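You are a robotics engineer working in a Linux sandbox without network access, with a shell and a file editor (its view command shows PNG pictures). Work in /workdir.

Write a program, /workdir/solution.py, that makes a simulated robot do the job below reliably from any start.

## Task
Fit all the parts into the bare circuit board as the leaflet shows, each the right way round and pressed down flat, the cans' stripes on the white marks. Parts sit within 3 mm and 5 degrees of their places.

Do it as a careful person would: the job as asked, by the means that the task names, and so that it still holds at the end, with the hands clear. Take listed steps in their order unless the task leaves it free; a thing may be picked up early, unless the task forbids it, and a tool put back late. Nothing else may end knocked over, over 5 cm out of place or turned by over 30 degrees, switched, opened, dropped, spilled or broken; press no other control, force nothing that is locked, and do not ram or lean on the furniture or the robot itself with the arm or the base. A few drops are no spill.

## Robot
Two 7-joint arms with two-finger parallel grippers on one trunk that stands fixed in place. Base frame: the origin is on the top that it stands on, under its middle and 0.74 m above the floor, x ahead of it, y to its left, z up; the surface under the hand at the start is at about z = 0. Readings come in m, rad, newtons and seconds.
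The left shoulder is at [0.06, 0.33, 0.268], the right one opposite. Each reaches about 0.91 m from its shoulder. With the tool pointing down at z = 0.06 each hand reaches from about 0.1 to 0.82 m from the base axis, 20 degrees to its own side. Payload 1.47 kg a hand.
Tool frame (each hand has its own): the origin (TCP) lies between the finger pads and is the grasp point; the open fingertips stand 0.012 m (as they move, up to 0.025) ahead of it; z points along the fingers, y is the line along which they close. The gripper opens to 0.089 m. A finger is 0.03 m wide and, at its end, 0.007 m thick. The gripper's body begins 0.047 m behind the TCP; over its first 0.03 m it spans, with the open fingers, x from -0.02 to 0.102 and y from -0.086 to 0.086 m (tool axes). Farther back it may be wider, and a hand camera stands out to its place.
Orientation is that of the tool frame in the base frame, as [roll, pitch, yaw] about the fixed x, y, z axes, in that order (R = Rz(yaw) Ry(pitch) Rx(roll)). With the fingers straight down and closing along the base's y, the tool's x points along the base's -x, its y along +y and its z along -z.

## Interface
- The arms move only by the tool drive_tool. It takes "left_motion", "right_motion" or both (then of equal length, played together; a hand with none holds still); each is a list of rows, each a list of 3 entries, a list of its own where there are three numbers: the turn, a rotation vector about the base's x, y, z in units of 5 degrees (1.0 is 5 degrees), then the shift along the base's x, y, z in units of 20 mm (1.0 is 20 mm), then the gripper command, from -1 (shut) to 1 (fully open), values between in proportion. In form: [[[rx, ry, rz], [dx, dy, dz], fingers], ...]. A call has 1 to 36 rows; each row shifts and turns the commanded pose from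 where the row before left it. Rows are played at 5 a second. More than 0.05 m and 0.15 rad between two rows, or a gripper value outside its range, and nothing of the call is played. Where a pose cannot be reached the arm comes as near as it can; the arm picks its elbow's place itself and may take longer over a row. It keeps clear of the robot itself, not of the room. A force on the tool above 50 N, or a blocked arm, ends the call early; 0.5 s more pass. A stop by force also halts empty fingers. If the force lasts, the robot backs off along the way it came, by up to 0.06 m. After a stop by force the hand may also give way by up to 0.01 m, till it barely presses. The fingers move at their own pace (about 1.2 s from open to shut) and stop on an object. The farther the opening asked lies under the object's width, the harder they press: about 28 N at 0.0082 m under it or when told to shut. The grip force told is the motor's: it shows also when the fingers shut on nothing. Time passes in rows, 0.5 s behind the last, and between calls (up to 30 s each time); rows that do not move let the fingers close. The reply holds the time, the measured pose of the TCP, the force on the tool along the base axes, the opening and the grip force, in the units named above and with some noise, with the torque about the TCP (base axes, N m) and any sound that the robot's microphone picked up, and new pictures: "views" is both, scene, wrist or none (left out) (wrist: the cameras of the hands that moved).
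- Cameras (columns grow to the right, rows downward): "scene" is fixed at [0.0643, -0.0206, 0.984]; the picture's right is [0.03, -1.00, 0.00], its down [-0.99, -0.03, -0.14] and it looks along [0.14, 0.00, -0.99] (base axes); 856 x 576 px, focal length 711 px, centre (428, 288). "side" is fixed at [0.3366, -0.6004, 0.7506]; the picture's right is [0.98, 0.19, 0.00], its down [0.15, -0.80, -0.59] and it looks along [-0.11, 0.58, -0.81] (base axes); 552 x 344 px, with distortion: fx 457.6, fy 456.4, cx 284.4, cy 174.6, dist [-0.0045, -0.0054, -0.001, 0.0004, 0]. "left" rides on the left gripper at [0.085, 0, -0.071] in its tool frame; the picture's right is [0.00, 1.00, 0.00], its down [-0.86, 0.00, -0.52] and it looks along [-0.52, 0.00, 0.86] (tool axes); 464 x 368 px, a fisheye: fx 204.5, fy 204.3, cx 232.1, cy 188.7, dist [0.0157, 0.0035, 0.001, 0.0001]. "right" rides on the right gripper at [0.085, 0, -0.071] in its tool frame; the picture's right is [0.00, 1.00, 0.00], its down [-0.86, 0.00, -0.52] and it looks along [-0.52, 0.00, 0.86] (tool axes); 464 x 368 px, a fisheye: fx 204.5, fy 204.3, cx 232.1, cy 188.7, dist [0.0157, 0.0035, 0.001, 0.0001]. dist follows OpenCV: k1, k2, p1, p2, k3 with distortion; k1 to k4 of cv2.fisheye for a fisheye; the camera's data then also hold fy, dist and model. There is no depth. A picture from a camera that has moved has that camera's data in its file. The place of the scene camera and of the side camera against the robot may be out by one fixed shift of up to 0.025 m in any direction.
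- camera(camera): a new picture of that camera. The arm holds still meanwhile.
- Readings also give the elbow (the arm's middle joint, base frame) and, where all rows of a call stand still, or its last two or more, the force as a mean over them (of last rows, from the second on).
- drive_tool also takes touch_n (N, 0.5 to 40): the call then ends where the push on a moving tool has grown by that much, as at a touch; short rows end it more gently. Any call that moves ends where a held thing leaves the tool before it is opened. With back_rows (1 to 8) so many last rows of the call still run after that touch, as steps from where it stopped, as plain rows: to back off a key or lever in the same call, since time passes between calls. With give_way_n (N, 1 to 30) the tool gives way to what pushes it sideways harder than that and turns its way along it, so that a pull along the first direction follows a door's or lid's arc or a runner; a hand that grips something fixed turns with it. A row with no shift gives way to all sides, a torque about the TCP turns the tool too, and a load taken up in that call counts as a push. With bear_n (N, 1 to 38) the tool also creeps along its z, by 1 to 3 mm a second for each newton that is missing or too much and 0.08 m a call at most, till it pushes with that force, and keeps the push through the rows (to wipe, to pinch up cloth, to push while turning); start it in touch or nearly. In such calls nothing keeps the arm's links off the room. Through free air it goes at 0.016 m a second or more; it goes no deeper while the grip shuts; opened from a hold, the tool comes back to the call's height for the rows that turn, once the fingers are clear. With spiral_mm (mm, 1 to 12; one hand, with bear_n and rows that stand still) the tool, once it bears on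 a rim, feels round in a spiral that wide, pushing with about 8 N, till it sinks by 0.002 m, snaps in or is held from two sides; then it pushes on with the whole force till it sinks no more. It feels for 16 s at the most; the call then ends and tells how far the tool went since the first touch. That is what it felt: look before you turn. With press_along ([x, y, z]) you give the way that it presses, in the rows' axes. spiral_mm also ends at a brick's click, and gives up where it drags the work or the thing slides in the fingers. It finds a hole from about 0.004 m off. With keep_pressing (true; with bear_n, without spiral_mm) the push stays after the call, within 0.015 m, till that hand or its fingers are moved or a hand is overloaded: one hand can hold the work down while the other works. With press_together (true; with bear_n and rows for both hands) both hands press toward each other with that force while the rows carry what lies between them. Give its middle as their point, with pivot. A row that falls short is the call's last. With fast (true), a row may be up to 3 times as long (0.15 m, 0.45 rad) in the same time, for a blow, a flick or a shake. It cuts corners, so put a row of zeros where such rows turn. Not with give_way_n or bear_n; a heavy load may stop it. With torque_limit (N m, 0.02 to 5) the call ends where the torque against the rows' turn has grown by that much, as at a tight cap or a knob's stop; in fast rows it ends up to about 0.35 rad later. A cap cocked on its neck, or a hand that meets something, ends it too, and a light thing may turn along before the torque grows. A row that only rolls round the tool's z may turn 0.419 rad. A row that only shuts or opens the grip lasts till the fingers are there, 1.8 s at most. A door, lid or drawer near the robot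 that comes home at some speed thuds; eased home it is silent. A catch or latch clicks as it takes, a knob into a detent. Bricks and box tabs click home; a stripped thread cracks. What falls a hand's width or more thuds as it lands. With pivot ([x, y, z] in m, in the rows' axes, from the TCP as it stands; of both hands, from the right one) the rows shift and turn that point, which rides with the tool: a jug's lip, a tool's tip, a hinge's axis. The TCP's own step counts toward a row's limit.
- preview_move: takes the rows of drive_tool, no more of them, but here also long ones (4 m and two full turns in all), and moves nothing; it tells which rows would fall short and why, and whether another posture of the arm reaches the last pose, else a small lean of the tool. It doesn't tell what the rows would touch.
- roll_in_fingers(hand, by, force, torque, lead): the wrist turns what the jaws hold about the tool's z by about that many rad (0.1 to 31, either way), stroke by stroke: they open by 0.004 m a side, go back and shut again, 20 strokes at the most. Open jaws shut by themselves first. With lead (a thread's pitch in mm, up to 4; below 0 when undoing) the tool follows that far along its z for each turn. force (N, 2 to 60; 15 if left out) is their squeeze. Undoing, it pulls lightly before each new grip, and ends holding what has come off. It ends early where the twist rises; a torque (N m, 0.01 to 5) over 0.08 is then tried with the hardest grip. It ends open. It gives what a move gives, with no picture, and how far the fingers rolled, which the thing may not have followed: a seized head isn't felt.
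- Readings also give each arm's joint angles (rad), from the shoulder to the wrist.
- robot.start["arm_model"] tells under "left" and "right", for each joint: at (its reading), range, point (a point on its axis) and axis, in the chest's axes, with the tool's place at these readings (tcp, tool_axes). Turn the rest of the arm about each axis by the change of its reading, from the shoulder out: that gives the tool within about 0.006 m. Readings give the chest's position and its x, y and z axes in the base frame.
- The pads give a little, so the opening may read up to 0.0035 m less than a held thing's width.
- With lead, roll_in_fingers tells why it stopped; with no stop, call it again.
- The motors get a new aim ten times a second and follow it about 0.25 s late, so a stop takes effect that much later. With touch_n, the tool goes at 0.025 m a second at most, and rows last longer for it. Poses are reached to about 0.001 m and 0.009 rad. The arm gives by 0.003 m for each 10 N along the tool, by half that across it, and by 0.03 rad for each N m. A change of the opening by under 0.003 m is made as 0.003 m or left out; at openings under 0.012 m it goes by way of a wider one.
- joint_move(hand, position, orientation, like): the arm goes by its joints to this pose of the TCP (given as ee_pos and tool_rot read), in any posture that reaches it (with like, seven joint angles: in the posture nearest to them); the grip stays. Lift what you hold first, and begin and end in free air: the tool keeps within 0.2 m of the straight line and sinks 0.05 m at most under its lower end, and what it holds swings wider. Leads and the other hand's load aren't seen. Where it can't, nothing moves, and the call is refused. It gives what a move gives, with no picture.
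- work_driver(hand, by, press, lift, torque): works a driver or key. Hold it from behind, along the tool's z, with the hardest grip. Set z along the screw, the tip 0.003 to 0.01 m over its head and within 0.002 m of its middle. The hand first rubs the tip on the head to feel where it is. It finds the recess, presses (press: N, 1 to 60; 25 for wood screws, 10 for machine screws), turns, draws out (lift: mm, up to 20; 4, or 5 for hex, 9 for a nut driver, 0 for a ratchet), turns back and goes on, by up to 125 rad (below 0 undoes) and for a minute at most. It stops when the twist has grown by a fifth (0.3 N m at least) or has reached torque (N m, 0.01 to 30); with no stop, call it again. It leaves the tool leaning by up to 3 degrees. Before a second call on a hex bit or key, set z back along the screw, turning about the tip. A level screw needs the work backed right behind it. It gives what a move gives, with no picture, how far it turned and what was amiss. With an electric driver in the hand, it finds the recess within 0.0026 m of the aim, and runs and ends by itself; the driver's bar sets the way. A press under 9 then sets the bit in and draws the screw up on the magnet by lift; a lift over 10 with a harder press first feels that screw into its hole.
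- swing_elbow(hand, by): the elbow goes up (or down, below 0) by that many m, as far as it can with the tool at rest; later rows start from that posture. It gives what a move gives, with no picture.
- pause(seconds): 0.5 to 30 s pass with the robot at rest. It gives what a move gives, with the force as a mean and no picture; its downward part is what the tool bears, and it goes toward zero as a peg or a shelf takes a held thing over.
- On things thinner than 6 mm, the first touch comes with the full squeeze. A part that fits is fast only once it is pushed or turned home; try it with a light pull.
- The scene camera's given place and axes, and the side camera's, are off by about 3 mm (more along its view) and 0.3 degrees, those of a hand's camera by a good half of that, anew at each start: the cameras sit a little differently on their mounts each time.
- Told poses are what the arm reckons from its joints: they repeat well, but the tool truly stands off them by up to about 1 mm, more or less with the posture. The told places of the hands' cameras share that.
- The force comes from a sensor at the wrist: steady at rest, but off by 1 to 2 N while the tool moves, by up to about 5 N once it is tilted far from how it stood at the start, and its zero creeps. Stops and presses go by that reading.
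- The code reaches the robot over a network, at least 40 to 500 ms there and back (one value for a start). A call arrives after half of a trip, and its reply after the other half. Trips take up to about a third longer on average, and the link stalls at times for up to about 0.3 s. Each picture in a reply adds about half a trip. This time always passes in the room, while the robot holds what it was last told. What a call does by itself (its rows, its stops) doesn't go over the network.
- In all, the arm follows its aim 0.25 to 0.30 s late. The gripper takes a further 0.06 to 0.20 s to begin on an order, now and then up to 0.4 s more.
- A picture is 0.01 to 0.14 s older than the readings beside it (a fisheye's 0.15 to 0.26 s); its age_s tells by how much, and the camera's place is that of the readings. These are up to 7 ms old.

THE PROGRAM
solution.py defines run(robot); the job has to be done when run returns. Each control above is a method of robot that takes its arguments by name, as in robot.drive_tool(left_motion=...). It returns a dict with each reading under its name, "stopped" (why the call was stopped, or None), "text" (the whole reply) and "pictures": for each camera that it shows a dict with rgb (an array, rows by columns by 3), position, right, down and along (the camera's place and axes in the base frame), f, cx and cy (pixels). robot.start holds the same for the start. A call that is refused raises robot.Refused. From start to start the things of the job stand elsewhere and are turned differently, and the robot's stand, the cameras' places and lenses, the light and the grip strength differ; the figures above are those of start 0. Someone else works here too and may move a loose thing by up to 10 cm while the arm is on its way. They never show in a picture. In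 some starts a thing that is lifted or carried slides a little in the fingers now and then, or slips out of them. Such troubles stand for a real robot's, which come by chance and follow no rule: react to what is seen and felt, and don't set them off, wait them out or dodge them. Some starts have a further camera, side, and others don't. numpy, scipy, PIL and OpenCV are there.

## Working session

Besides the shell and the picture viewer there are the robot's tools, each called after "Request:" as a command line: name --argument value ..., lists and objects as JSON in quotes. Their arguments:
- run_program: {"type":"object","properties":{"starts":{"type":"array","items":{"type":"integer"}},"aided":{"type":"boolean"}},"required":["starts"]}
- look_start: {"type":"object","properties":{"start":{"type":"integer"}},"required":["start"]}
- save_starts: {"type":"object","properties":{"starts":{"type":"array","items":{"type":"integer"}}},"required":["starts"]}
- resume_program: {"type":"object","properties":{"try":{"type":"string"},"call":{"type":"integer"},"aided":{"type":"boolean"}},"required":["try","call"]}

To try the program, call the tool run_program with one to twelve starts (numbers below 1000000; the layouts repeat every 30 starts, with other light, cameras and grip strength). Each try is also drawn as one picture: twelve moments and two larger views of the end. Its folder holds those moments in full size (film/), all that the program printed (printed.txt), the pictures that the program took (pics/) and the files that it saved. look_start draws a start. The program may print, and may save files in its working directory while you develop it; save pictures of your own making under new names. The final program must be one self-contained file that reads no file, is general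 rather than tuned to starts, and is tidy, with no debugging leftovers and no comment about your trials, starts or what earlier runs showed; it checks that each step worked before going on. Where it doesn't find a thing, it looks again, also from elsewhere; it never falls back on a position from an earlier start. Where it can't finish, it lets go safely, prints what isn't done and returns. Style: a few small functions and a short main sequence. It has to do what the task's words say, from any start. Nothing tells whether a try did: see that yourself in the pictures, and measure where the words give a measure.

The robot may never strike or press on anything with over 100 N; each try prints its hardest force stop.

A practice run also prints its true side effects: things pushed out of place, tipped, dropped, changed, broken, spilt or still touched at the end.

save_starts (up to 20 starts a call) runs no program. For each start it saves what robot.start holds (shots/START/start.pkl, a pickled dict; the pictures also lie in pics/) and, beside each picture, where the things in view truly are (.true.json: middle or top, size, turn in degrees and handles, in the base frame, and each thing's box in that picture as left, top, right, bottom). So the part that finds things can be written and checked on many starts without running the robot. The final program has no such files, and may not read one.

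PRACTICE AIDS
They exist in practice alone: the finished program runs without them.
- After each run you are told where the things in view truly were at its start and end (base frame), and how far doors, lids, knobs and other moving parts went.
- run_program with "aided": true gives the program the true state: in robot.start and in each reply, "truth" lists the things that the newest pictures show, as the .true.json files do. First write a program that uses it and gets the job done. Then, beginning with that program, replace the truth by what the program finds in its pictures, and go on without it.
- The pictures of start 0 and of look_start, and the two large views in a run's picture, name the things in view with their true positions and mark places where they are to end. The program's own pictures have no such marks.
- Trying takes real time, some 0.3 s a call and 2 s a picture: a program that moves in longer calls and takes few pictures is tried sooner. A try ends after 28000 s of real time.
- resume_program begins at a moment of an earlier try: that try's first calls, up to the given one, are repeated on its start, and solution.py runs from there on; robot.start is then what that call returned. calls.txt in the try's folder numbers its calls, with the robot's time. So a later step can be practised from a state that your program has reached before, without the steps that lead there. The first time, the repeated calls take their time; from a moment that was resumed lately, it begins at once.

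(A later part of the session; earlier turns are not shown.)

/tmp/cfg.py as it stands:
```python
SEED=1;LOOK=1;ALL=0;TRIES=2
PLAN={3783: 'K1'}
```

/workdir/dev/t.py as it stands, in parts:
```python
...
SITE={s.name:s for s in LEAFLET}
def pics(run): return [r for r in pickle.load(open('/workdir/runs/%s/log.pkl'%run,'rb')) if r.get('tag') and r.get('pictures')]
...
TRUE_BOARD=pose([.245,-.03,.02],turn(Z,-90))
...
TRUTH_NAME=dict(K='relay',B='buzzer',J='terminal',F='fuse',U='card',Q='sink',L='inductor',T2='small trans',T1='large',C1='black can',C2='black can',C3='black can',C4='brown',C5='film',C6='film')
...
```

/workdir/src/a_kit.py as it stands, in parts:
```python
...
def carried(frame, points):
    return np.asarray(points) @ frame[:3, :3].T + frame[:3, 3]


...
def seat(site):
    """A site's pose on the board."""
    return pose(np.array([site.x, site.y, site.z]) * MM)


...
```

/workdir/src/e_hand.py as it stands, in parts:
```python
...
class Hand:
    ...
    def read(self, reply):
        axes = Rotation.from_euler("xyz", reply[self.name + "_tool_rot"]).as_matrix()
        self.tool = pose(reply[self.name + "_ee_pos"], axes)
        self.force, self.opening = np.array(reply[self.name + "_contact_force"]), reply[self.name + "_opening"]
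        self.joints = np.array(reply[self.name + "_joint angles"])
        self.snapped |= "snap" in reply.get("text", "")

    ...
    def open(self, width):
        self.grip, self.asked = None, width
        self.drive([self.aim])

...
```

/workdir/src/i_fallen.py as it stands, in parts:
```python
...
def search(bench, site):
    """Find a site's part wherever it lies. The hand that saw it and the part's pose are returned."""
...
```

```bash
cd /workdir && cat dev/z0.py dev/tr.sh dev/zdrop.py dev/plan.py dev/t.py; ls runs | tail -8
```

```text
# ================= dev tracing
import pickle,sys,time,traceback
np.set_printoptions(precision=1,suppress=True,linewidth=200)
LOG=[];OUT=open('trace.txt','w');STATE=dict(t=0,truth=[],site=None);SHORT=[]
def P(*a): print('[%4.0f]'%STATE['t'],*a,file=OUT,flush=True)
def desc(F,ref=None):
    ref=pose(axes=turn(Z,-90)) if ref is None else ref
    return '%s%s'%((F[:3,3]-ref[:3,3])*1000,np.degrees(turn_between(ref,F)))
def wrap(name,after=None,before=None,owner=None):
    f=getattr(owner,name) if owner else globals()[name]
    def w(*a,**k):
        if before: before(*a,**k)
        r=f(*a,**k)
        if after: after(r,*a,**k)
        return r
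    if owner: setattr(owner,name,w)
    else: globals()[name]=w
class Spy:
    def __init__(s,robot): s.r=robot;s.start=robot.start;s.Refused=robot.Refused;s.n=0
    def __getattr__(s,name):
        f=getattr(s.r,name)
        def call(**k):
            s.n+=1
            try: r=f(**k)
            except s.Refused as e: P('REFUSED',name,e);raise
            STATE['t']=r.get('time',STATE['t']);STATE['reply']=r
            if r.get('truth'): STATE['truth']=r['truth']
            if r.get('stopped'): P('STOPPED',s.n,r['stopped'][:150])
            for l in r['text'].split('\n'):
                if l.startswith('heard') and 'snap' not in l: P(l[:100])
            if name=='preview_move' and 'every row is in reach' not in r['text']: P('PREVIEW',r['text'][:300].replace('\n',' '))
            return r
        return call
def _look(view,hand):
    c=sys._getframe(2).f_code.co_name;c=sys._getframe(3).f_code.co_name if c=='<listcomp>' else c;r=STATE['reply']
    LOG.append(dict(tag=(STATE['site'],c),arm=hand.name,pictures=r['pictures'],truth=r.get('truth'),tool=view.tool,opening=hand.opening,mount=hand.mount,board=hand.board,grip=hand.grip and tuple(hand.grip)[1:],time=STATE['t'],n=hand.robot.n,
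        loose={s.name:f for s,f in STATE['bench'].loose.items()},seated=[s.name for s in STATE['bench'].seated],mats=[(s.corners.max(0)[:2]*2,f) for s,f in STATE['bench'].mats]))
wrap('look',_look,owner=Hand)
wrap('__init__',lambda r,b,robot:STATE.update(bench=b),owner=Bench)
wrap('calibrate',lambda r,h:P('cal',h.name,desc(h.board),h.mount[:3,3]*1000))
def _fit(b,title,*a): STATE['site']=title.split()[-1];STATE['tries']=0;STATE['notes']=[];P('=====',title,'call',b.hands[0].robot.n)
def _fitted(r,b,title,*a):
    if STATE['tries']>1 or STATE['notes'] or not r: SHORT.append('%s:%d%s'%(STATE['site'],STATE['tries'],','.join(STATE['notes'])))
wrap('persist',_fitted,_fit)
wrap('choose',lambda r,b,o:P('choose',r.hand.name,[(round(float(x.cost),2),x.hand.name[0],round(x.hand.heading(x.tools[0])),round(x.grip.width*1000))+(('*',) if x is r else ()) for x in sorted(o,key=lambda o:o[0])[:3]],round(r.cost,2)))
def near_truth(p,d=0.02): return [(t['name'][:12],t['yaw'],t.get('tilt'),np.round(np.array(t['centre'])*1000).tolist()) for t in STATE['truth'] if np.linalg.norm(np.array(t['centre'])-p)<d]
wrap('confirm_standing',lambda r,k,seen,v,b:P('confirm',desc(seen),'->',r is not None and desc(r)))
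wrap('close_on',lambda r,h,f,g:P('closed %.1f %.1f'%(g.width*1000,h.opening*1000),(h.grip.held-g.held)[:3,3]*1000,h.force),owner=Hand)
wrap('roll_of_can',lambda r,k,f,v:P('roll',desc(r,f),near_truth(r[:3,3],.025)))
wrap('find_lying',lambda r,k,v,g,l:P('spots',[np.round(s*1000).tolist() for s in r]))
wrap('confirm_lying',lambda r,k,s,v,g:P('lying',len(v),r is not None and (carried(r,k.middle)*1000,'z',r[:3,2]*100,'x',r[:3,0]*100),near_truth(s,.03)))
wrap('confirm_held',lambda r,k,f,a,v:P('held',desc(inverse(f)@r,pose()),near_truth(r[:3,3],.03)))
wrap('lay_down',lambda r,b,h:P('laid',h.tool[:3,3]*1000))
def _caught(r,h,un): P('  caught' if r else '  free')
wrap('caught',_caught)
def _press(r,h,goal,un,hard,deep):
    STATE['tries']+=hard<10;T=h.board@seat([s for s in LEAFLET if s.name==STATE['site']][0])
    if h.grip: at=desc(h.tool@h.grip.held,T)
    else: at='top';STATE['notes'].append('top')
    P(' press',hard,'SNAP'*h.snapped,at,' '.join('%.1f/%.0f'%((p-goal[:3,3])[2]*1000,f-un[2]) for p,f in STATE['path']))
wrap('press',_press,lambda *a,**k:STATE.update(path=[]))
wrap('read',lambda r,h,reply:STATE.setdefault('path',[]).append((h.tool[:3,3],h.force[2])),owner=Hand)
wrap('drive',None,lambda h,g,*a,**k:STATE.update(goal=g[-1]),owner=Hand)
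wrap('swing_to',lambda r,h,t,j:j is not PARKED and (P('swung',h.name,h.joints),STATE.get('notes',[]).append('swing')),owner=Hand)
def _trouble(s,*a):
    Exception.__init__(s,*a);P('TROUBLE',*a,[(desc(h.tool,STATE['goal']),STATE['goal'][:3,3]*1000,round(h.heading(STATE['goal'])),h.joints,[l for l in STATE['reply']['text'].split('\n') if not l.startswith(('left_','right_','chest','time'))]) for h in STATE['bench'].hands if 'sent' in a[0] and h.name in a[0]],[f.name for f in traceback.extract_stack()[-8:-1] if f.name not in('w','run','<module>','_run_code')])
Trouble.__init__=_trouble
_run=run
def run(robot):
    spy=Spy(robot);t=time.process_time()
    try: _run(spy)
    finally:
        pickle.dump(LOG,open('log.pkl','wb'));print(' '.join(SHORT),'cpu %.0f'%(time.process_time()-t))
#!/bin/sh
# brief trace
grep -v -e ' press ' -e '  caught' -e '  free' -e PREVIEW -e 'cal ' -e 'forced drop' "$@" | cut -c1-420 | sed "s/array//g; s/  */ /g; s/'_drop_travel', //g; s/'persist', //g; s/'_run', //g"
# dev only: let chosen parts go in mid-carry
_travel=Hand.travel;DONE=set();RNG=None
def _drop_travel(self,goal):
    global RNG
    if RNG is None: RNG=np.random.default_rng(SEED+int(abs(self.robot.start['left_ee_pos'][0])*1e4))
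    if self.grip and STATE['site'] in DROP and STATE['site'] not in DONE:
        DONE.add(STATE['site']);rows=self.rows(self.route(goal)[:-1],40*MM,8);k=int(RNG.integers(min(3,len(rows)-2),len(rows)-1))
        rows=[[a,b,c if i<k else (self.opening+.008)/WIDEST*2-1] for i,(a,b,c) in enumerate(rows)][:k+3]
        for i in range(0,len(rows),36): self.read(self.robot.drive_tool(**{self.name+'_motion':rows[i:i+36]}))
        self.aim=self.tool;self.grip=None;P('DROPPED at',self.tool[:3,3]*1000);STATE['notes'].append('drop')
        raise Trouble('forced drop')
    return _travel(self,goal)
Hand.travel=_drop_travel
def _look_only(b,s):
    if s in b.loose: insert(b,take_standing(b,s),s,False)
    h,f=search(b,s);b.loose[s]=f
def _run(robot):
    global DROP
    DROP=PLAN[round(robot.start['left_ee_pos'][0]*1e4)].split()
    b=Bench(robot);persist(b,'survey',1,survey)
    for s in LEAFLET:
        if s.name in DROP or ALL: persist(b,s.name,TRIES,_look_only if LOOK else fit,s)
    if ALL: persist(b,'clear',2,clear_away)
import pickle,sys
# usage: plan.py "SEED=1;..." start:names ...
plan={round(pickle.load(open('/workdir/shots/%d/start.pkl'%(int(a.split(':')[0])%30),'rb'))['left_ee_pos'][0]*1e4):a.split(':')[1] for a in sys.argv[2:]}
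open('/tmp/cfg.py','w').write(sys.argv[1]+'\nPLAN=%r\n'%plan)
import pickle,sys,glob,time
for f in sorted(glob.glob('/workdir/src/[a-y]_*.py')): exec(compile(open(f).read(),f,'exec'))
np.set_printoptions(precision=2,suppress=True,linewidth=200)
SRC=dict(K1=(.198,-.223),BZ=(.198,.163),T2=(.198,.225),J1=(.198,.287),C5=(.198,-.285),C6=(.198,-.347),F1=(.26,.225),F2=(.26,.287),C1=(.26,.163),C2=(.322,.225),C3=(.322,.287),U1=(.26,-.223),Q1=(.322,-.232),Q2=(.322,-.338),C4=(.26,-.347),L1=(.26,-.291),T1=(.322,.16))
SITE={s.name:s for s in LEAFLET}
def pics(run): return [r for r in pickle.load(open('/workdir/runs/%s/log.pkl'%run,'rb')) if r.get('tag') and r.get('pictures')]
g=lambda r:list(r['pictures'].values())[0]
def tool(r,arm): return pose(r[arm+'_ee_pos'],Rotation.from_euler('xyz',r[arm+'_tool_rot']).as_matrix())
def sheet(ims,cols,f):
    n=max(i.shape[0] for i in ims);m=max(i.shape[1] for i in ims);rows=-(-len(ims)//cols);M=np.zeros((rows*n,cols*m,3),np.uint8)
    for k,i in enumerate(ims): M[k//cols*n:k//cols*n+i.shape[0],k%cols*m:k%cols*m+i.shape[1]]=i
    cv2.imwrite(f,M[...,::-1])
def overlay(kind,frame,view,n=300,others=(),margin=0.004,text=None,gamma=0.75):
    mid=carried(frame,kind.middle);ahead=unit(mid-view.place);a=unit(np.cross(ahead,view.axes[:,1]));b=np.cross(ahead,a)
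    t=np.linspace(-1,1,n)*(kind.radius+margin);P=mid+np.dstack(np.meshgrid(t,t))@np.array([a,b])
    im=(255*(np.clip(view.sample(P),0,255)/255)**gamma).astype(np.uint8);rays=unit(P-view.place)
    for sol,fr,col in [(kind.whole,frame,(0,255,255))]+[(s,f,(255,0,255)) for s,f in others]:
        f=cast(sol,fr,view.place,rays)[0].reshape(n,n);e=np.zeros((n,n),bool);e[1:]|=f[1:]!=f[:-1];e[:,1:]|=f[:,1:]!=f[:,:-1]
        im[e]=(0.45*im[e]+0.55*np.array(col)).astype(np.uint8)
    if text: im=np.ascontiguousarray(im);cv2.putText(im,text,(3,14),0,0.45,(255,255,0),1)
    return im
import os
CAL=pickle.load(open('/workdir/dev/cal.pkl','rb')) if os.path.exists('/workdir/dev/cal.pkl') else {}
def home(k): return pose([*SRC[k],MAT_TOP],turn(Z,-90))
def wire(view,things,scale=2,gamma=0.7):
    im=np.ascontiguousarray(cv2.resize((255*(view.rgb/255)**gamma).astype(np.uint8),None,fx=scale,fy=scale,interpolation=cv2.INTER_CUBIC))
    for s,F in things:
        C=s.corners;on=np.abs(C@s.normals.T-s.offsets)<2e-5
        for i in range(len(C)):
            for j in range(i):
                if (on[i]&on[j]).sum()>=2:
                    p=view.pixels(carried(F,np.linspace(C[i],C[j],12)));cv2.polylines(im,[((p+.5)*scale*16-8).astype(np.int32)],False,(255,255,0),1,cv2.LINE_AA,4)
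    return im
def evid(kind,frame,view,n=110):
    mid=carried(frame,kind.middle);view=view.weighed(kind,mid);ahead=unit(mid-view.place);a=unit(np.cross(ahead,view.axes[:,1]));b=np.cross(ahead,a)
    t=np.linspace(-1,1,n)*(kind.radius+.004);P=mid+np.dstack(np.meshgrid(t,t))@np.array([a,b])
    im=np.clip(view.sample(P),0,255).astype(np.uint8);f=cast(kind.body,frame,view.place,unit(P-view.place))[0].reshape(n,n)
    mats=np.array([kind.materials.index(s.material) for s in kind.body]);r,c=view.cells(P)
    E=np.where(f>=0,view.evidence[mats[f//6],r,c],view.evidence[mats].max(0)[r,c])*view.open[r,c]
    e=np.repeat(np.clip((E+2)*64,0,255).astype(np.uint8)[...,None],3,2)
    m=np.zeros((n,n),bool);m[1:]|=f[1:]//6!=f[:-1]//6;m[:,1:]|=f[:,1:]//6!=f[:,:-1]//6;e[m]=(255,0,0)
    return np.vstack([im[::-1,::-1],e[::-1,::-1]])
NOM=pose([.085,0,-.071],Rotation.from_matrix(np.array([[0,1,0],[-.856,0,-.517],[-.517,0,.856]]).T).as_matrix())
def view_of(r,mount=None):
    return View(g(r),r['tool'],r['mount'] if mount is None else mount).without([(s,r['tool']) for s in fingers(max(r['opening'],0))])
def recal(run):
    L=pics(run);out={}
    for arm in('left','right'):
        V=[view_of(r,NOM) for r in L if r['arm']==arm and r['tag'][1]=='calibrate']
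        out[arm]=fit_board(V,pose([.245,-.03,.0196],turn(Z,-90)),NOM,(6*MM,3*MM,1*MM),1)
    for r in L: r['board'],r['mount']=out[r['arm']][:2]
    return L,out
def dsc(F,ref): return '%s%s'%(((F[:3,3]-ref[:3,3])*1000).round(1),np.degrees(turn_between(ref,F)).round(1))
TRUE_BOARD=pose([.245,-.03,.02],turn(Z,-90))
def crop(kind,F,v,n=230,edges=True,margin=.003):
    mid=carried(F,kind.middle);a=unit(mid-v.place);b=unit(np.cross(a,Z));c=np.cross(a,b)
    t=np.linspace(-1,1,n)*(kind.radius+margin);P=mid+np.dstack(np.meshgrid(t,t))@np.array([b,c])
    im=np.ascontiguousarray((255*(np.clip(v.sample(P),0,255)/255)**.7).astype(np.uint8))
    if edges:
        f=cast(kind.whole,F,v.place,unit(P-v.place))[0].reshape(n,n);e=np.zeros((n,n),bool);e[1:]|=f[1:]!=f[:-1];e[:,1:]|=f[:,1:]!=f[:,:-1]
        im[e]=(0.6*im[e]+0.4*np.array((0,255,255))).astype(np.uint8)
    return im
def cropat(p,v,r=0.022,n=220):
    a=unit(p-v.place);b=unit(np.cross(a,Z));c=np.cross(a,b)
    t=np.linspace(-1,1,n)*r;P=p+np.dstack(np.meshgrid(t,t))@np.array([b,c])
    return np.ascontiguousarray((255*(np.clip(v.sample(P),0,255)/255)**.7).astype(np.uint8))
def grouped(run): return [(k,list(v)) for k,v in itertools.groupby(pics(run),key=lambda r:r['tag'])]
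class FakeRobot:
    def __init__(s): s.start=pickle.load(open('/workdir/shots/6/start.pkl','rb'))
def bench_of(r):
    b=Bench(FakeRobot())
    for h in b.hands: h.board=r['board']
    b.mats=[(box(None,*(s/MM),(-14,0)),f) for s,f in r['mats']];b.loose={SITE[k]:f for k,f in r['loose'].items()};b.seated=[SITE[k] for k in r['seated']]
    return b
TRUTH_NAME=dict(K='relay',B='buzzer',J='terminal',F='fuse',U='card',Q='sink',L='inductor',T2='small trans',T1='large',C1='black can',C2='black can',C3='black can',C4='brown',C5='film',C6='film')
def truth_of(r,name):
    key=TRUTH_NAME.get(name) or TRUTH_NAME[name[0]]
    c=[t for t in r['truth'] or [] if key in t['name']]
    return min(c,key=lambda t:np.linalg.norm(t['centre'][:2]-r['tool'][:2,3])) if c else None
028_start6
028_start8
029_start6
030_start6
031_start11
031_start14
031_start7
031_start9
```

```bash
cd /workdir && grep -v -e PREVIEW -e 'cal ' runs/031_start11/trace.txt | cut -c1-230 | sed "s/array//g; s/  */ /g" | awk '/=====/{p=($0 ~ /BZ|F2|C6|F1/)} p' | head -130
```

```text
[ 164] ===== buzzer BZ call 110
[ 172] choose right [(0.07, 'r', 74, 12, '*'), (0.1, 'l', 50, 12), (0.31, 'r', 254, 12)] 0.07
[ 179] confirm [197.9 163.3 14. ][0. 0. 0.] -> [197.6 163.7 13.9][ 0. -0. -0.]
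[ 188] closed 12.0 12.0 [-1.2 0. 0.2] [-0.1 0.1 0.1]
[ 199] press 6 [0.4 0. 5.7][ 0. -0.1 -0.2] 11.7/0 10.0/0 7.4/1 5.7/2 5.7/8
[ 201] free
[ 206] press 6 [-0.7 0.2 5.4][ 0. 0. -0.2] 11.0/0 8.3/0 6.3/1 5.4/6
[ 209] caught
[ 213] press 21 [-1.6 0.7 3.7][ 0. 0. -0.] 5.3/7 5.3/11 5.3/16 5.2/20 3.7/23
[ 215] press 41 [-2.6 0.3 -1.3][0.3 0. 0.5] 1.7/24 -1.3/20
[ 217] caught
[ 237] press 41 top 9.4/0 7.2/0 5.9/1 5.4/6 5.1/8 4.5/11 4.2/13 3.5/16 3.2/21 3.2/27 3.1/31 2.9/36 2.7/41 2.6/48
[ 238] TROUBLE the part did not go home [] ['persist', 'fit', 'insert', 'push_home']
[ 253] spots [[215.0, -4.0, 29.0]]
[ 305] lying 6 (([215.1, -4.5, 30.1]), 'z', ([-22.4, -4.3, 97.4]), 'x', ([21.4, 97.3, 9.2])) [('round buzzer', -70.0, 16, [216.0, -5.0, 27.0])]
[ 305] choose left [(0.0, 'l', 323, 12, '*'), (0.05, 'l', 323, 12), (0.05, 'l', 322, 12)] 0.0
[ 344] closed 12.0 12.0 [-0.3 0. 0.5] [-0.1 0.4 0. ]
[ 359] press 6 [-1.2 -0.2 5.7][-0. 0.5 0.2] 12.1/0 10.1/0 7.9/0 5.9/1 5.7/8
[ 361] caught
[ 367] press 21 [-2. -4.3 1.5][-0. 0.1 0.2] 5.8/7 5.8/12 5.3/14 4.9/19 3.2/19 2.0/20 1.5/25
[ 368] press 41 [-2.1 -4.1 -2.1][-0.1 -0.1 -0.5] -2.1/21
[ 370] caught
[ 389] press 41 top 9.9/0 7.7/0 5.3/-0 4.8/4 4.5/10 4.4/14 4.3/18 4.2/22 4.1/28 4.0/33 4.0/35 3.7/39 3.2/43
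[ 390] TROUBLE the part did not go home [] ['persist', 'fit', 'insert', 'push_home']
[ 414] spots [[208.0, -19.0, 24.0]]
[ 456] lying 6 (([214.3, -4.2, 30.6]), 'z', ([ -0., 0., 100.]), 'x', ([ 42.1, -90.7, 0. ])) [('round buzzer', 127.0, 2, [214.0, -5.0, 28.0])]
[ 456] choose left [(0.0, 'l', 270, 12, '*'), (0.0, 'l', 180, 12), (0.01, 'r', 220, 12)] 0.0
[ 496] closed 12.0 11.6 [0.4 0. 0.7] [-0.2 -0.1 -0.1]
[ 506] press 6 [ 0.4 -0.1 6.7][-0.1 -0.1 0.1] 11.9/0 9.6/-0 7.8/-0 6.7/4 6.7/9
[ 508] free
[ 514] press 6 [-0.4 -0.1 7. ][ 0.2 0. -0. ] 10.4/-0 8.4/-0 7.0/2 7.0/8
[ 516] free
[ 522] press 6 [-0.2 -0.2 4.9][ -0. -0. -11.7] 10.7/-0 8.6/-0 6.7/1 4.9/3 4.9/7
[ 524] caught
[ 527] press 21 SNAP [ 0. -0.2 -0.2][ -0.4 -0.3 -11.8] 3.6/8 2.4/10 -0.2/8
[ 527] press 41 SNAP [ 0. -0.2 -0.2][ -0.4 -0.3 -11.8] 
[1086] ===== film capacitor C6 call 690
[1086] choose left [(0.83, 'l', 259, 25, '*'), (1.09, 'l', 169, 9), (1.1, 'r', 173, 25)] 0.83
[1091] confirm [ 197.7 -346.5 14. ][0. 0. 0.] -> [ 198.2 -347.1 14. ][-0. 0. 0.]
[1101] closed 24.8 26.0 [-0.2 0. -0. ] [-0.4 -0.3 -0.1]
[1110] press 6 [ 0.3 -0.3 7.9][0.1 0.1 0.1] 11.3/-0 9.8/1 8.1/4 7.9/6
[1112] caught
[1116] press 21 SNAP [ 0.3 -0.1 2.8][-0.1 0.2 0.1] 7.0/9 6.1/11 5.5/13 2.8/11
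[1116] press 41 SNAP [ 0.3 -0.1 2.8][-0.1 0.2 0.1] 
[1121] ===== fuse F1 call 717
[1131] choose right [(0.01, 'r', 70, 19, '*'), (0.06, 'r', 250, 19), (0.07, 'l', 28, 19)] 0.01
[1139] confirm [260. 225.2 14. ][0. 0. 0.] -> [259.4 225.2 13.9][ 0. 0. -0.]
[1148] closed 19.0 19.2 [-0.3 0. 0.2] [-0.4 -0.4 -1.5]
[1159] press 6 [0.3 0.6 6.1][ 0.2 -0.1 0. ] 12.0/0 9.3/0 7.6/1 6.4/5 6.1/8
[1161] caught
[1166] press 21 [0.3 0.2 2.7][0. 0.1 0.1] 6.2/10 5.8/13 5.5/16 3.7/16 3.4/20 2.7/23
[1167] press 41 SNAP [ 0. 0.2 -0.5][ 0.2 -0.1 0.1] -0.5/20
[1172] ===== fuse F2 call 750
[1172] choose right [(0.08, 'r', 252, 19, '*'), (0.14, 'r', 72, 19), (0.18, 'r', 162, 6)] 0.08
[1184] confirm [260. 287.4 14. ][0. 0. 0.] -> [259.8 286.7 13.9][-0. -0. -0.]
[1193] closed 19.0 19.2 [0.7 0. 0.2] [-0.5 -0.3 -1.6]
[1204] press 6 [-0.4 0.5 6.2][ 0. -0.1 0.2] 11.6/-0 9.2/0 7.6/2 6.7/5 6.2/8
[1206] free
[1211] press 6 [-0.3 0.3 6.5][-0. -0.1 0. ] 10.8/-0 7.9/0 7.2/2 6.5/6
[1213] free
[1220] press 6 [0.6 0.1 5.7][0.1 0. 0. ] 10.5/-0 8.3/-0 7.5/2 6.3/5 5.7/9
[1222] free
[1228] press 6 [-0.1 -0.1 5.5][0.1 0. 0. ] 10.1/0 7.9/0 6.9/3 6.2/6 5.5/9
[1230] caught
[1235] press 21 [0. 0.3 3.9][ 0.1 -0.1 0.3] 5.5/11 5.1/15 4.9/18 4.0/20 3.9/22
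[1238] press 41 [ 0.6 0.2 -1.9][ 0. -0.1 -0.2] 3.0/24 0.6/23 -0.6/25 -1.9/27
[1240] caught
[1260] press 41 SNAP top 9.6/0 7.5/0 5.0/0 2.3/0 1.9/4 1.8/8 1.8/11 1.8/16 1.7/19 1.7/24 1.6/28 1.6/31 -1.7/28
```

```bash
cd /workdir && for s in 7 9 11 14; do echo "--- $s"; cat runs/031_start$s/printed.txt | tail -3 | cut -c1-400; done
```

```text
--- 7
terminal J1: no pins were felt under the part
All parts are fitted.
J1:6swing F1:1top cpu 78
--- 9
black can C3: the part has to be laid in the open first
All parts are fitted.
J1:7swing C6:2top F2:3top C2:2top C3:2top,swing,swing,swing Q2:3 cpu 169
--- 11
heat sink Q1: the part slipped out of the fingers
All parts are fitted.
BZ:6top,top J1:10swing F2:4top C1:2top Q1:1swing,swing cpu 670
--- 14
brown can C4: it found no way there; nothing moved
Not fitted: terminal J1, brown can C4
J1:19 C6:1top F2:5 Q1:2top C4:0swing cpu 233
```

```bash
cd /workdir && show(){ grep -v -e PREVIEW -e 'cal ' runs/$1/trace.txt | cut -c1-200 | sed "s/array//g; s/  */ /g" | awk -v pat="$2" '/=====/{p=($0 ~ pat)} p' | head -${3:-70}; }; show 031_start9 'C6|F2|C2|C3' 75; echo; show 031_start7 'F1'; show 031_start14 'C6|F2|Q1' 60
```

```text
[ 764] ===== film capacitor C6 call 515
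[ 764] choose left [(0.83, 'l', 259, 25, '*'), (1.09, 'l', 169, 9), (1.1, 'r', 173, 25)] 0.83
[ 769] confirm [ 197.9 -347. 13.6][0. 0. 0.1] -> [ 198.9 -346.7 13.6][-0. -0. 0.1]
[ 778] closed 24.8 25.9 [-0.7 0. 0. ] [ 0.6 -0.3 0.3]
[ 788] press 6 [-0.2 -0.4 5.7][-0.2 -0. -0.1] 11.3/0 9.1/0 7.3/1 6.3/4 5.7/7
[ 790] caught
[ 794] press 21 [-0. -0.1 3.2][-0.3 -0.1 0.2] 5.8/10 5.7/14 4.1/16 3.8/18 3.2/22
[ 797] press 41 [-0. 0. 2.4][-1. 0. 0.1] 3.1/25 3.1/30 2.9/35 2.4/39 2.4/42
[ 799] free
[ 804] press 6 [-0.1 -0.3 5.7][-0.4 -0.1 -0.1] 7.5/0 6.6/3 5.7/6
[ 806] caught
[ 810] press 21 [-0. -0.2 3.4][-0.3 -0.1 -0.1] 5.6/9 5.7/14 4.5/16 3.8/16 3.4/21
[ 815] press 41 [-0. -0.1 2.4][-0.7 -0.1 -0.1] 2.5/23 2.4/29 2.3/31 2.3/38 2.3/38 2.4/44
[ 817] caught
[ 832] press 41 SNAP top 9.3/-0 7.6/0 5.0/0 4.0/2 4.0/7 3.8/13 3.6/16 2.5/17 2.0/19 0.3/22
[ 882] ===== fuse F2 call 618
[ 882] choose right [(0.08, 'r', 252, 19, '*'), (0.13, 'r', 72, 19), (0.18, 'r', 162, 6)] 0.08
[ 894] confirm [260.5 287.3 13.6][0. 0. 0.1] -> [259.6 287. 14.6][-0. -0. -0.]
[ 903] closed 19.0 19.3 [ 0.2 0. -0.2] [ 0. -0.3 0.6]
[ 913] press 6 [-0.3 0.7 5.3][-0. -0.1 -0.1] 12.0/-0 9.1/0 6.8/0 6.2/3 5.5/6 5.3/10
[ 915] free
[ 921] press 6 [0.3 0.4 4.7][-0.3 -0.1 0. ] 10.0/-0 7.4/-0 6.1/3 5.7/5 4.7/10
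[ 923] free
[ 928] press 6 [0.5 0.1 4.8][ 0.2 0.1 -0.1] 9.6/0 7.2/-0 6.5/2 5.4/5 4.8/9
[ 930] caught
[ 934] press 21 [0.5 0.4 2.9][ 0.2 0.3 -0.2] 4.9/9 4.7/13 4.0/16 3.4/20 2.9/22
[ 937] press 41 [ 1.4 0.3 -1.1][ 0.4 -0.3 0. ] 1.2/22 0.9/25 -1.1/25
[ 939] caught
[ 955] press 41 SNAP top 9.7/-0 7.7/-0 5.3/-0 2.9/-0 2.5/3 2.4/8 2.3/11 2.1/15 2.0/19 1.7/24 1.5/27 -2.0/24
[ 998] ===== black can C2 call 718
[ 998] choose right [(0.49, 'r', 65, 16, '*'), (0.5, 'l', 22, 16), (0.79, 'r', 245, 16)] 0.49
[1003] confirm [322.3 224.9 13.6][0. 0. 0.1] -> [321.5 225.1 14.6][-0. -0. -0.]
[1011] closed 16.0 16.0 [-0.2 0. 0.5] [-0.1 -0.4 1. ]
[1017] roll [ 0.4 -0.1 0.8][-0. 0. 2.3] [('black can ca', -90.0, 0, [261.0, 21.0, 61.0])]
[1025] press 6 [ 0.5 -0. 5.5][ 0.1 -0.3 0.1] 11.8/0 9.6/-0 7.1/0 6.3/4 5.5/8
[1027] caught
[1031] press 21 [0.4 0.4 5.6][ 0.1 -0.3 0.1] 5.7/9 5.7/13 5.7/17 5.6/20 5.6/26
[1035] press 41 [ 0.6 0. -5.4][ 0.1 -0. 0. ] 4.9/27 3.1/28 1.2/30 -0.5/31 -0.8/33 -5.4/29
[1037] free
[1042] press 6 [-0.1 -0. -4.4][-0.3 -0.1 -0.2] -0.5/0 -2.9/0 -4.4/2
[1044] caught
[1044] press 21 [-0.6 0.1 -5.4][-0.1 -0.2 -0.1] 
[1044] press 41 [-0.6 0.1 -5.4][-0.1 -0.2 -0.1] 
[1045] caught
[1058] press 41 SNAP top 10.2/-0 7.8/-0 5.0/-0 3.6/2 2.2/4 1.0/6 -1.6/5
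[1059] ===== black can C3 call 777
[1063] choose left [(0.01, 'l', 9, 16, '*'), (0.05, 'r', 67, 16), (0.31, 'l', 189, 16)] 0.01
[1069] confirm [322.1 286.9 13.6][0. 0. 0.1] -> [321.7 287.2 13.6][-0. -0. 0.1]
[1078] closed 16.0 16.0 [0.8 0. 0.1] [ 0.5 -0.2 0. ]
[1083] roll [ 0.3 -0. 1.2][-0. 0. 2.9] [('black can ca', -90.0, 0, [238.0, 21.0, 61.0])]
[1091] press 6 [ 0.3 -0. 5.4][ 0.1 -0.2 0.2] 12.0/0 9.5/-0 7.2/0 6.6/5 5.4/9
[1093] caught
[1095] press 21 [ 1.2 -0.1 5.5][-0.3 0. -0.2] 5.5/8 5.5/13 5.5/21
[1101] press 41 [ 1.1 0. -4.6][-0.3 0.1 -0.1] 5.5/24 5.3/29 3.6/28 1.5/30 0.5/31 -2.2/29 -4.6/29
[1103] caught
[1116] press 41 top 9.7/-0 7.7/-0 5.8/-0 3.1/-0 1.1/-0 -1.6/-0 -3.6/0 -6.3/-0
[1117] TROUBLE the part did not go home [] ['persist', 'fit', 'insert', 'push_home']
[1132] spots [[241.0, 39.0, 28.0]]
[1182] lying 6 (([239.6, 39.3, 28.8]), 'z', ([ 4.2, 99.9, -2.6]), 'x', ([-3.1, 2.7, 99.9])) [('orange blade', -90.0, 0, [253.0, 54.0, 31.0]), ('black can ca', 178.0, 90, [240.0, 36.0
[1182] choose right [(1.49, 'r', 67, 32, '*'), (1.49, 'r', 247, 32), (1.5, 'l', 57, 32)] 1.49
[1218] closed 32.4 32.0 [-0.5 0. 0.3] [ 0.4 -0.6 1.2]
[1219] TROUBLE the part has to be laid in the open first [] ['persist', 'fit', 'take_lying']
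[1219] choose right [(0.0, 'r', 73, 32, '*'), (0.0, 'r', 252, 32), (0.0, 'r', 163, 32)] 0.0
[1221] TROUBLE the right hand did not get where it was sent [('[ 9. -60.8 68.6][ 0.1 -0. -1.2]', ([211.5, 176.2, 61.5]), 73, ([ 3.1, -0.9, -1.6, 2.1, -0.9, 1.2, -1.2]), ['right hand o
[1226] swung right [ 1.2 0.2 0. 1.8 -0. 1.2 -1.9]
[1231] STOPPED 883 stopped in row 9 (right hand): the force on the tool changed by as much as was asked; the commanded pose now lies on the row's line, as far along as t
[1234] laid [211. 176.1 129.9]
[1254] spots [[218.0, 179.0, 20.0]]
[1274] TROUBLE the right hand did not get where it was sent [('[ 18.8 -60. 39.6][ 0.1 0.2 -0.2]', ([218.4, 179.3, 90. ]), 13, ([ 3.1, -0.9, -1.6, 2.1, -1. , 1.3, -2.3]), ['right hand o
[1278] swung right [ 1. 0.2 0.3 1.8 -0.1 1.2 -2.9]
[1305] lying 6 False []
[1400] spots [[277.0, 244.0, 19.0]]
[1416] TROUBLE the right hand did not get where it was sent [('[ -2.4 -120.1 40.7][ 0.2 -0.1 -0.1]', ([276.8, 244.3, 90. ]), 9, ([ 3.1, -1. , -1.6, 2. , -1.1, 1.3, -2.4]), ['right hand
[1420] swung right [ 0.6 0.7 0.9 1.3 -0.5 1.4 -2.7]
[1447] lying 6 (([276.6, 244.6, 22. ]), 'z', ([ 95.1, -30.9, 0. ]), 'x', ([ 18.8, 57.9, -79.3])) [('black can ca', 72.0, 90, [274.0, 245.0, 22.0])]

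[ 750] ===== fuse F1 call 428
[ 761] choose right [(0.01, 'r', 70, 19, '*'), (0.06, 'r', 250, 19), (0.07, 'l', 28, 19)] 0.01
[ 770] confirm [260.5 224.9 14.3][0. 0. 0.] -> [260.1 224.2 14.4][-0. -0. -0.]
[ 780] closed 19.0 19.0 [-0.2 0. -0.1] [ 0.2 -0.2 0.7]
[ 792] press 6 [-0.1 0.8 6.3][ 0.1 0.1 -0.1] 11.1/0 9.0/-0 7.0/2 6.5/3 6.3/8
[ 795] caught
[ 801] press 21 [-0.1 0.4 3. ][ 0.4 -0.3 0.2] 6.2/10 5.8/14 5.4/17 5.2/19 3.4/20 3.0/23
[ 804] press 41 [ 0.7 0.4 -1. ][-0. -0.2 -0.1] 1.8/24 0.4/24 -1.0/26
[ 807] caught
[ 828] press 41 SNAP top 9.5/-0 7.1/-0 4.9/0 2.7/-0 2.0/2 1.8/8 1.7/12 1.5/16 1.4/19 1.4/24 1.3/28 -1.7/25
[ 744] ===== film capacitor C6 call 565
[ 744] choose left [(0.83, 'l', 258, 25, '*'), (1.09, 'l', 168, 9), (1.1, 'r', 173, 25)] 0.83
[ 749] confirm [ 197.8 -346.1 14.2][ 0. 0. -0.] -> [ 198.2 -346.8 14.2][ 0. 0. -0.]
[ 760] closed 24.8 26.0 [-0.9 0. 0. ] [-0.2 -0.1 -0.4]
[ 770] press 6 [ 0.3 -0.5 5.4][-0.3 -0.1 -0.1] 11.2/0 8.7/-0 7.0/1 6.2/4 5.4/7
[ 772] caught
[ 776] press 21 [ 0.1 -0.3 3.1][-0.3 -0.2 -0.1] 5.6/10 5.6/14 4.7/18 3.5/18 3.1/22
[ 778] STOPPED 592 stopped in row 1 (left hand): the force on the tool passed its limit at 50 N (the readings are from after the stop); the commanded pose is now the mea
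[ 778] press 41 [ 0.1 -0.3 1.8][-0.7 0.2 0.3] 2.7/25 1.8/2
[ 780] caught
[ 795] press 41 SNAP top 10.2/-0 7.6/0 5.0/0 3.0/0 2.3/2 2.2/9 2.0/13 1.8/17 1.8/20 -0.6/20
[ 850] ===== fuse F2 call 648
[ 850] choose right [(0.08, 'r', 252, 19, '*'), (0.13, 'r', 72, 19), (0.18, 'r', 162, 6)] 0.08
[ 864] confirm [260.2 287.3 14.2][ 0. 0. -0.] -> [260.3 286.7 14.3][-0. -0. -0.]
[ 872] closed 19.0 19.2 [ 0.7 0. -0.7] [-0.1 0.8 -0.5]
[ 882] press 6 [0.4 0.8 6. ][ 0. 0.1 -0.2] 11.1/0 8.9/0 7.3/2 6.2/5 6.0/9
[ 884] free
[ 889] press 6 [-0.2 0.4 5.9][ 0. 0. -0.2] 9.7/0 7.8/0 6.7/4 5.9/7
[ 891] free
[ 896] press 6 [0.2 0.1 5.7][ 0. 0.1 -0.2] 9.6/0 8.0/0 6.7/3 5.7/7
[ 898] free
[ 904] press 6 [0.1 0.1 5.3][ 0.1 -0.1 0.3] 10.0/0 7.6/0 6.5/3 5.7/6 5.3/10
[ 906] free
[ 911] press 6 [-0.1 -0.2 5.7][0.1 0.1 0.1] 9.4/0 7.5/0 6.3/4 5.7/6
[ 913] caught
[ 918] press 21 [0.4 0.2 2.8][ 0.3 -0.1 -0.1] 5.1/9 4.9/13 4.7/17 3.5/18 3.3/21 2.8/24
[ 920] press 41 SNAP [ 0.6 -0.2 -3.3][-0. 0.1 0. ] 1.0/24 -0.1/26 -3.3/24
[1082] ===== heat sink Q1 call 833
[1095] choose right [(0.06, 'r', 178, 56, '*'), (0.1, 'l', 69, 56), (0.15, 'l', 249, 56)] 0.06
[1108] confirm [ 322.7 -338.6 14.2][ 0. 0. -0.] -> [ 322.2 -337.8 14.3][-0. 0. -0.]
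[1122] closed 56.0 55.9 [-1.1 0. 0.3] [ 0.4 0.8 -0.5]
[1132] press 6 [1. 0. 5.2][0. 0.1 0.1] 11.9/0 9.3/0 7.4/0 6.5/3 5.2/7
[1134] caught
[1138] press 21 [2.7 0.2 1.6][-0. -0.3 -0.1] 4.9/8 4.7/12 3.9/14 2.7/19 2.3/21 1.6/24
[1141] press 41 [ 2.8 0.5 -3.2][ 0.4 0. -0.1] 0.2/26 -1.2/26 -3.2/26
[1143] caught
[1162] press 41 top 9.5/0 7.8/0 5.5/0 2.3/0 1.6/3 1.5/7 1.5/13 1.5/16 1.3/20 0.9/23 0.8/26 0.8/31 0.7/37 0.7/41 0.7/44
[1163] STOPPED 891 stopped in row 2 (right hand): the force on the tool passed its limit at 50 N (the readings are from after the stop); the commanded pose is now the me
[1163] TROUBLE the right hand did not get where it was sent [('[ 4.2 6. -46.7][ 0.6 -0.6 -0.2]', ([287.2, -32.1, 130. ]), 233, ([ 0.6, -0. , 0.3, 2.5, 0. , 0.6, 0.9]), ["right joint
[1184] spots [[472.0, 179.0, -1.0], [291.0, -27.0, 37.0], [295.0, -27.0, 31.0]]
[1245] lying 6 (([291.8, -26.5, 39.8]), 'z', ([ 0., -0., 100.]), 'x', ([ -0.2, -100. , -0. ])) [('heat sink', -90.0, 4, [290.0, -26.0, 37.0])]
[1245] choose right [(0.0, 'r', 233, 56, '*'), (0.0, 'r', 142, 12), (0.0, 'r', 53, 56)] 0.0
[1284] closed 56.0 55.9 [0.1 0. 1.1] [ 0.8 -2. 0.9]
[1286] heard: pop
[1293] press 6 [0.8 0.1 5.1][0.3 0.1 0. ] 11.2/0 8.8/-0 6.9/1 6.3/4 5.1/8
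[1295] caught
[1300] press 21 SNAP [1.6 0.1 0. ][ 0.1 -0.3 0. ] 5.1/8 4.8/12 3.9/15 3.0/19 2.8/21 0.0/20
[1300] press 41 SNAP [1.6 0.1 0. ][ 0.1 -0.3 0. ] 
```

```bash
cd /workdir && cat > dev/pst.py <<'E'
import re,sys,glob,collections
import numpy as np
rows=collections.defaultdict(list)
for f in sys.argv[1:]:
    site=None;last=None
    for l in open(f):
        if '=====' in l: site=l.split('call')[0].split()[-1];continue
        m=re.search(r'press (\d+) (SNAP)? *\[([^\]]*)\]\[([^\]]*)\] (.*)',l)
        if not m: continue
        h=int(m[1]);at=np.array(m[3].split(),float);path=[tuple(map(float,p.split('/'))) for p in m[5].split()]
        if h==6: last=at;z0=path[-1][0] if path else at[2]; snap6=bool(m[2])
        if h==21:
            s=[F for z,F in path if z<z0-0.8]
            cur=dict(start=f.split('start')[1].split('/')[0],sink=s[0] if s else None,z=at[2],catch=last,snap=bool(m[2]),at=at,F=max([F for z,F in path] or [0]))
            rows[site].append(cur)
        if h==41 and not cur['snap']: cur.update(snap2=bool(m[2]),at=at,F=max([F for z,F in path] or [0]))
for s,R in rows.items():
    print(s,' | '.join('%s:%s %s F%d d(%.1f,%.1f)'%(r['start'],'-' if r['sink'] is None else int(r['sink']),'S' if r['snap'] or r.get('snap2') else 'NO',r['F'],*(r['at']-r['catch'])[:2]) for r in R if not(s=='J1' and r['z']<1 and not r['snap'])))
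E
python3 dev/pst.py runs/031_start*/trace.txt runs/030*/trace.txt
cat > /tmp/tilt.py <<'E'
exec(open('/workdir/dev/t.py').read())
for run in sys.argv[1:]:
    L=pics(run);last={}
    for r in L:
        for t in r['truth'] or []:
            for n in r['seated']:
                p=carried(TRUE_BOARD@seat(SITE[n]),SITE[n].kind.middle)
                if np.linalg.norm(p[:2]-t['centre'][:2])<.006 and (TRUTH_NAME.get(n) or TRUTH_NAME[n[0]]) in t['name']: last[n]=(t.get('tilt'),t['yaw'],round(t['centre'][2]*1000,1))
    print(run,last)
E
python3 /tmp/tilt.py 031_start7 031_start9 031_start11 031_start14
```

```text
K1 11:12 S F28 d(-0.2,0.0) | 14:15 S F25 d(-0.1,-0.3) | 7:17 S F20 d(0.0,0.0) | 9:15 S F17 d(-0.2,-0.3)
BZ 11:23 NO F24 d(-1.9,0.1) | 11:19 NO F21 d(-0.9,-3.9) | 11:8 S F10 d(0.2,0.0) | 14:- S F0 d(0.0,0.0) | 7:11 S F12 d(0.2,0.0) | 9:6 S F7 d(-0.1,-0.4)
T2 11:8 S F8 d(0.0,-0.1) | 14:8 S F8 d(0.3,0.0) | 7:- S F0 d(0.0,0.0) | 9:11 S F11 d(0.2,0.1)
J1 11:- S F0 d(0.0,0.0) | 7:9 S F9 d(-0.8,0.3) | 9:- S F40 d(-0.8,1.3)
C5 11:16 S F16 d(-0.1,0.2) | 14:12 S F16 d(-0.1,0.0) | 7:11 S F17 d(0.0,0.0) | 9:10 S F13 d(0.1,0.2)
C6 11:9 S F13 d(0.0,0.2) | 14:18 NO F25 d(-0.2,0.2) | 7:11 S F20 d(-0.2,0.3) | 9:16 NO F42 d(0.2,0.4) | 9:16 NO F44 d(0.1,0.2)
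F1 11:16 S F20 d(-0.3,-0.4) | 14:17 S F24 d(0.5,-0.6) | 7:17 NO F26 d(0.8,-0.4) | 9:16 S F20 d(0.4,-0.3)
F2 11:20 NO F27 d(0.7,0.3) | 14:17 S F26 d(0.7,0.0) | 7:14 S F20 d(0.2,0.5) | 9:20 NO F25 d(0.9,0.2)
C1 11:- NO F32 d(0.4,-0.2) | 11:- NO F0 d(0.2,0.0) | 14:5 S F8 d(-0.2,0.3) | 7:7 S F8 d(-0.2,0.2) | 9:10 S F10 d(-0.2,0.0)
C2 11:9 S F17 d(0.0,0.0) | 14:- S F0 d(0.2,0.1) | 7:7 S F9 d(0.1,0.0) | 9:- NO F33 d(0.1,0.0) | 9:- NO F0 d(-0.5,0.1)
C3 11:10 S F10 d(-0.2,0.1) | 14:10 S F10 d(-0.3,0.0) | 7:7 S F7 d(0.2,-0.3) | 9:- NO F31 d(0.8,0.0) | 9:7 S F14 d(0.2,-0.2)
U1 11:8 S F10 d(-0.1,-0.4) | 14:11 S F11 d(0.4,-0.1) | 7:8 S F11 d(0.0,0.2) | 9:11 S F11 d(0.2,-0.1)
Q1 11:18 S F26 d(1.7,0.3) | 14:14 NO F26 d(1.8,0.5) | 14:15 S F21 d(0.8,0.0) | 7:18 S F23 d(1.3,0.0) | 9:11 S F14 d(-0.1,0.2)
Q2 11:14 S F20 d(0.2,0.6) | 14:11 S F16 d(0.2,-0.1) | 7:19 S F27 d(0.3,0.0) | 9:14 S F20 d(0.1,-0.3)
C4 11:12 S F12 d(0.0,0.1) | 7:12 S F12 d(0.3,0.1) | 9:9 S F12 d(-0.1,0.0)
L1 11:13 S F16 d(0.5,-0.1) | 14:16 S F20 d(0.4,-0.2) | 7:12 S F18 d(-0.2,-0.2) | 9:14 S F19 d(0.4,0.0)
T1 11:11 S F14 d(-0.1,-0.3) | 14:11 S F12 d(-0.2,-0.1) | 7:16 S F25 d(0.8,0.1) | 9:10 S F13 d(-0.2,0.0)
031_start7 {'K1': (1, -90.0, 25.0), 'BZ': (0, -90.0, 22.0), 'T2': (0, -90.0, 27.0), 'J1': (0, -90.0, 26.0), 'C5': (0, -90.0, 27.0), 'C6': (1, -90.0, 27.0), 'F1': (0, -90.0, 31.0), 'F2': (0, -90.0, 31.0), 'C1': (0, -90.0, 31.0), 'C2': (1, -90.0, 31.0), 'C3': (0, -90.0, 31.0), 'U1': (1, -90.0, 31.0), 'Q1': (3, -90.0, 36.0), 'Q2': (0, -90.0, 36.0), 'C4': (0, -90.0, 37.0), 'L1': (0, -90.0, 36.0)}
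031_start9 {'K1': (0, -90.0, 25.0), 'BZ': (1, -90.0, 22.0), 'T2': (0, -90.0, 26.0), 'J1': (0, -90.0, 26.0), 'C5': (0, -90.0, 27.0), 'C6': (1, -90.0, 27.0), 'F1': (0, -90.0, 31.0), 'F2': (0, -90.0, 31.0), 'C1': (0, -90.0, 31.0), 'C2': (1, -90.0, 30.0), 'C3': (3, -90.0, 30.0), 'U1': (1, -90.0, 32.0), 'Q1': (1, -90.0, 37.0), 'Q2': (0, -90.0, 36.0), 'C4': (0, -90.0, 38.0), 'L1': (0, -90.0, 36.0)}
031_start11 {'K1': (0, -90.0, 25.0), 'BZ': (1, 90.0, 22.0), 'T2': (1, -90.0, 26.0), 'J1': (1, -90.0, 27.0), 'C5': (0, -90.0, 27.0), 'C6': (0, -90.0, 27.0), 'F1': (1, -90.0, 31.0), 'F2': (0, -90.0, 31.0), 'C1': (0, -90.0, 30.0), 'C2': (1, -90.0, 30.0), 'C3': (0, -90.0, 30.0), 'U1': (0, -90.0, 31.0), 'Q1': (4, -90.0, 37.0), 'Q2': (0, -90.0, 36.0), 'C4': (1, -90.0, 37.0), 'L1': (0, -90.0, 36.0)}
031_start14 {'K1': (0, -90.0, 25.0), 'BZ': (1, -90.0, 22.0), 'T2': (0, -90.0, 27.0), 'C5': (0, -90.0, 27.0), 'C6': (0, -90.0, 27.0), 'F1': (1, -90.0, 31.0), 'F2': (0, -90.0, 31.0), 'C1': (0, -90.0, 30.0), 'C2': (0, -90.0, 30.0), 'C3': (1, -90.0, 30.0), 'U1': (0, -90.0, 31.0), 'Q1': (4, -90.0, 37.0), 'Q2': (1, -90.0, 36.0), 'L1': (0, -90.0, 36.0)}
```

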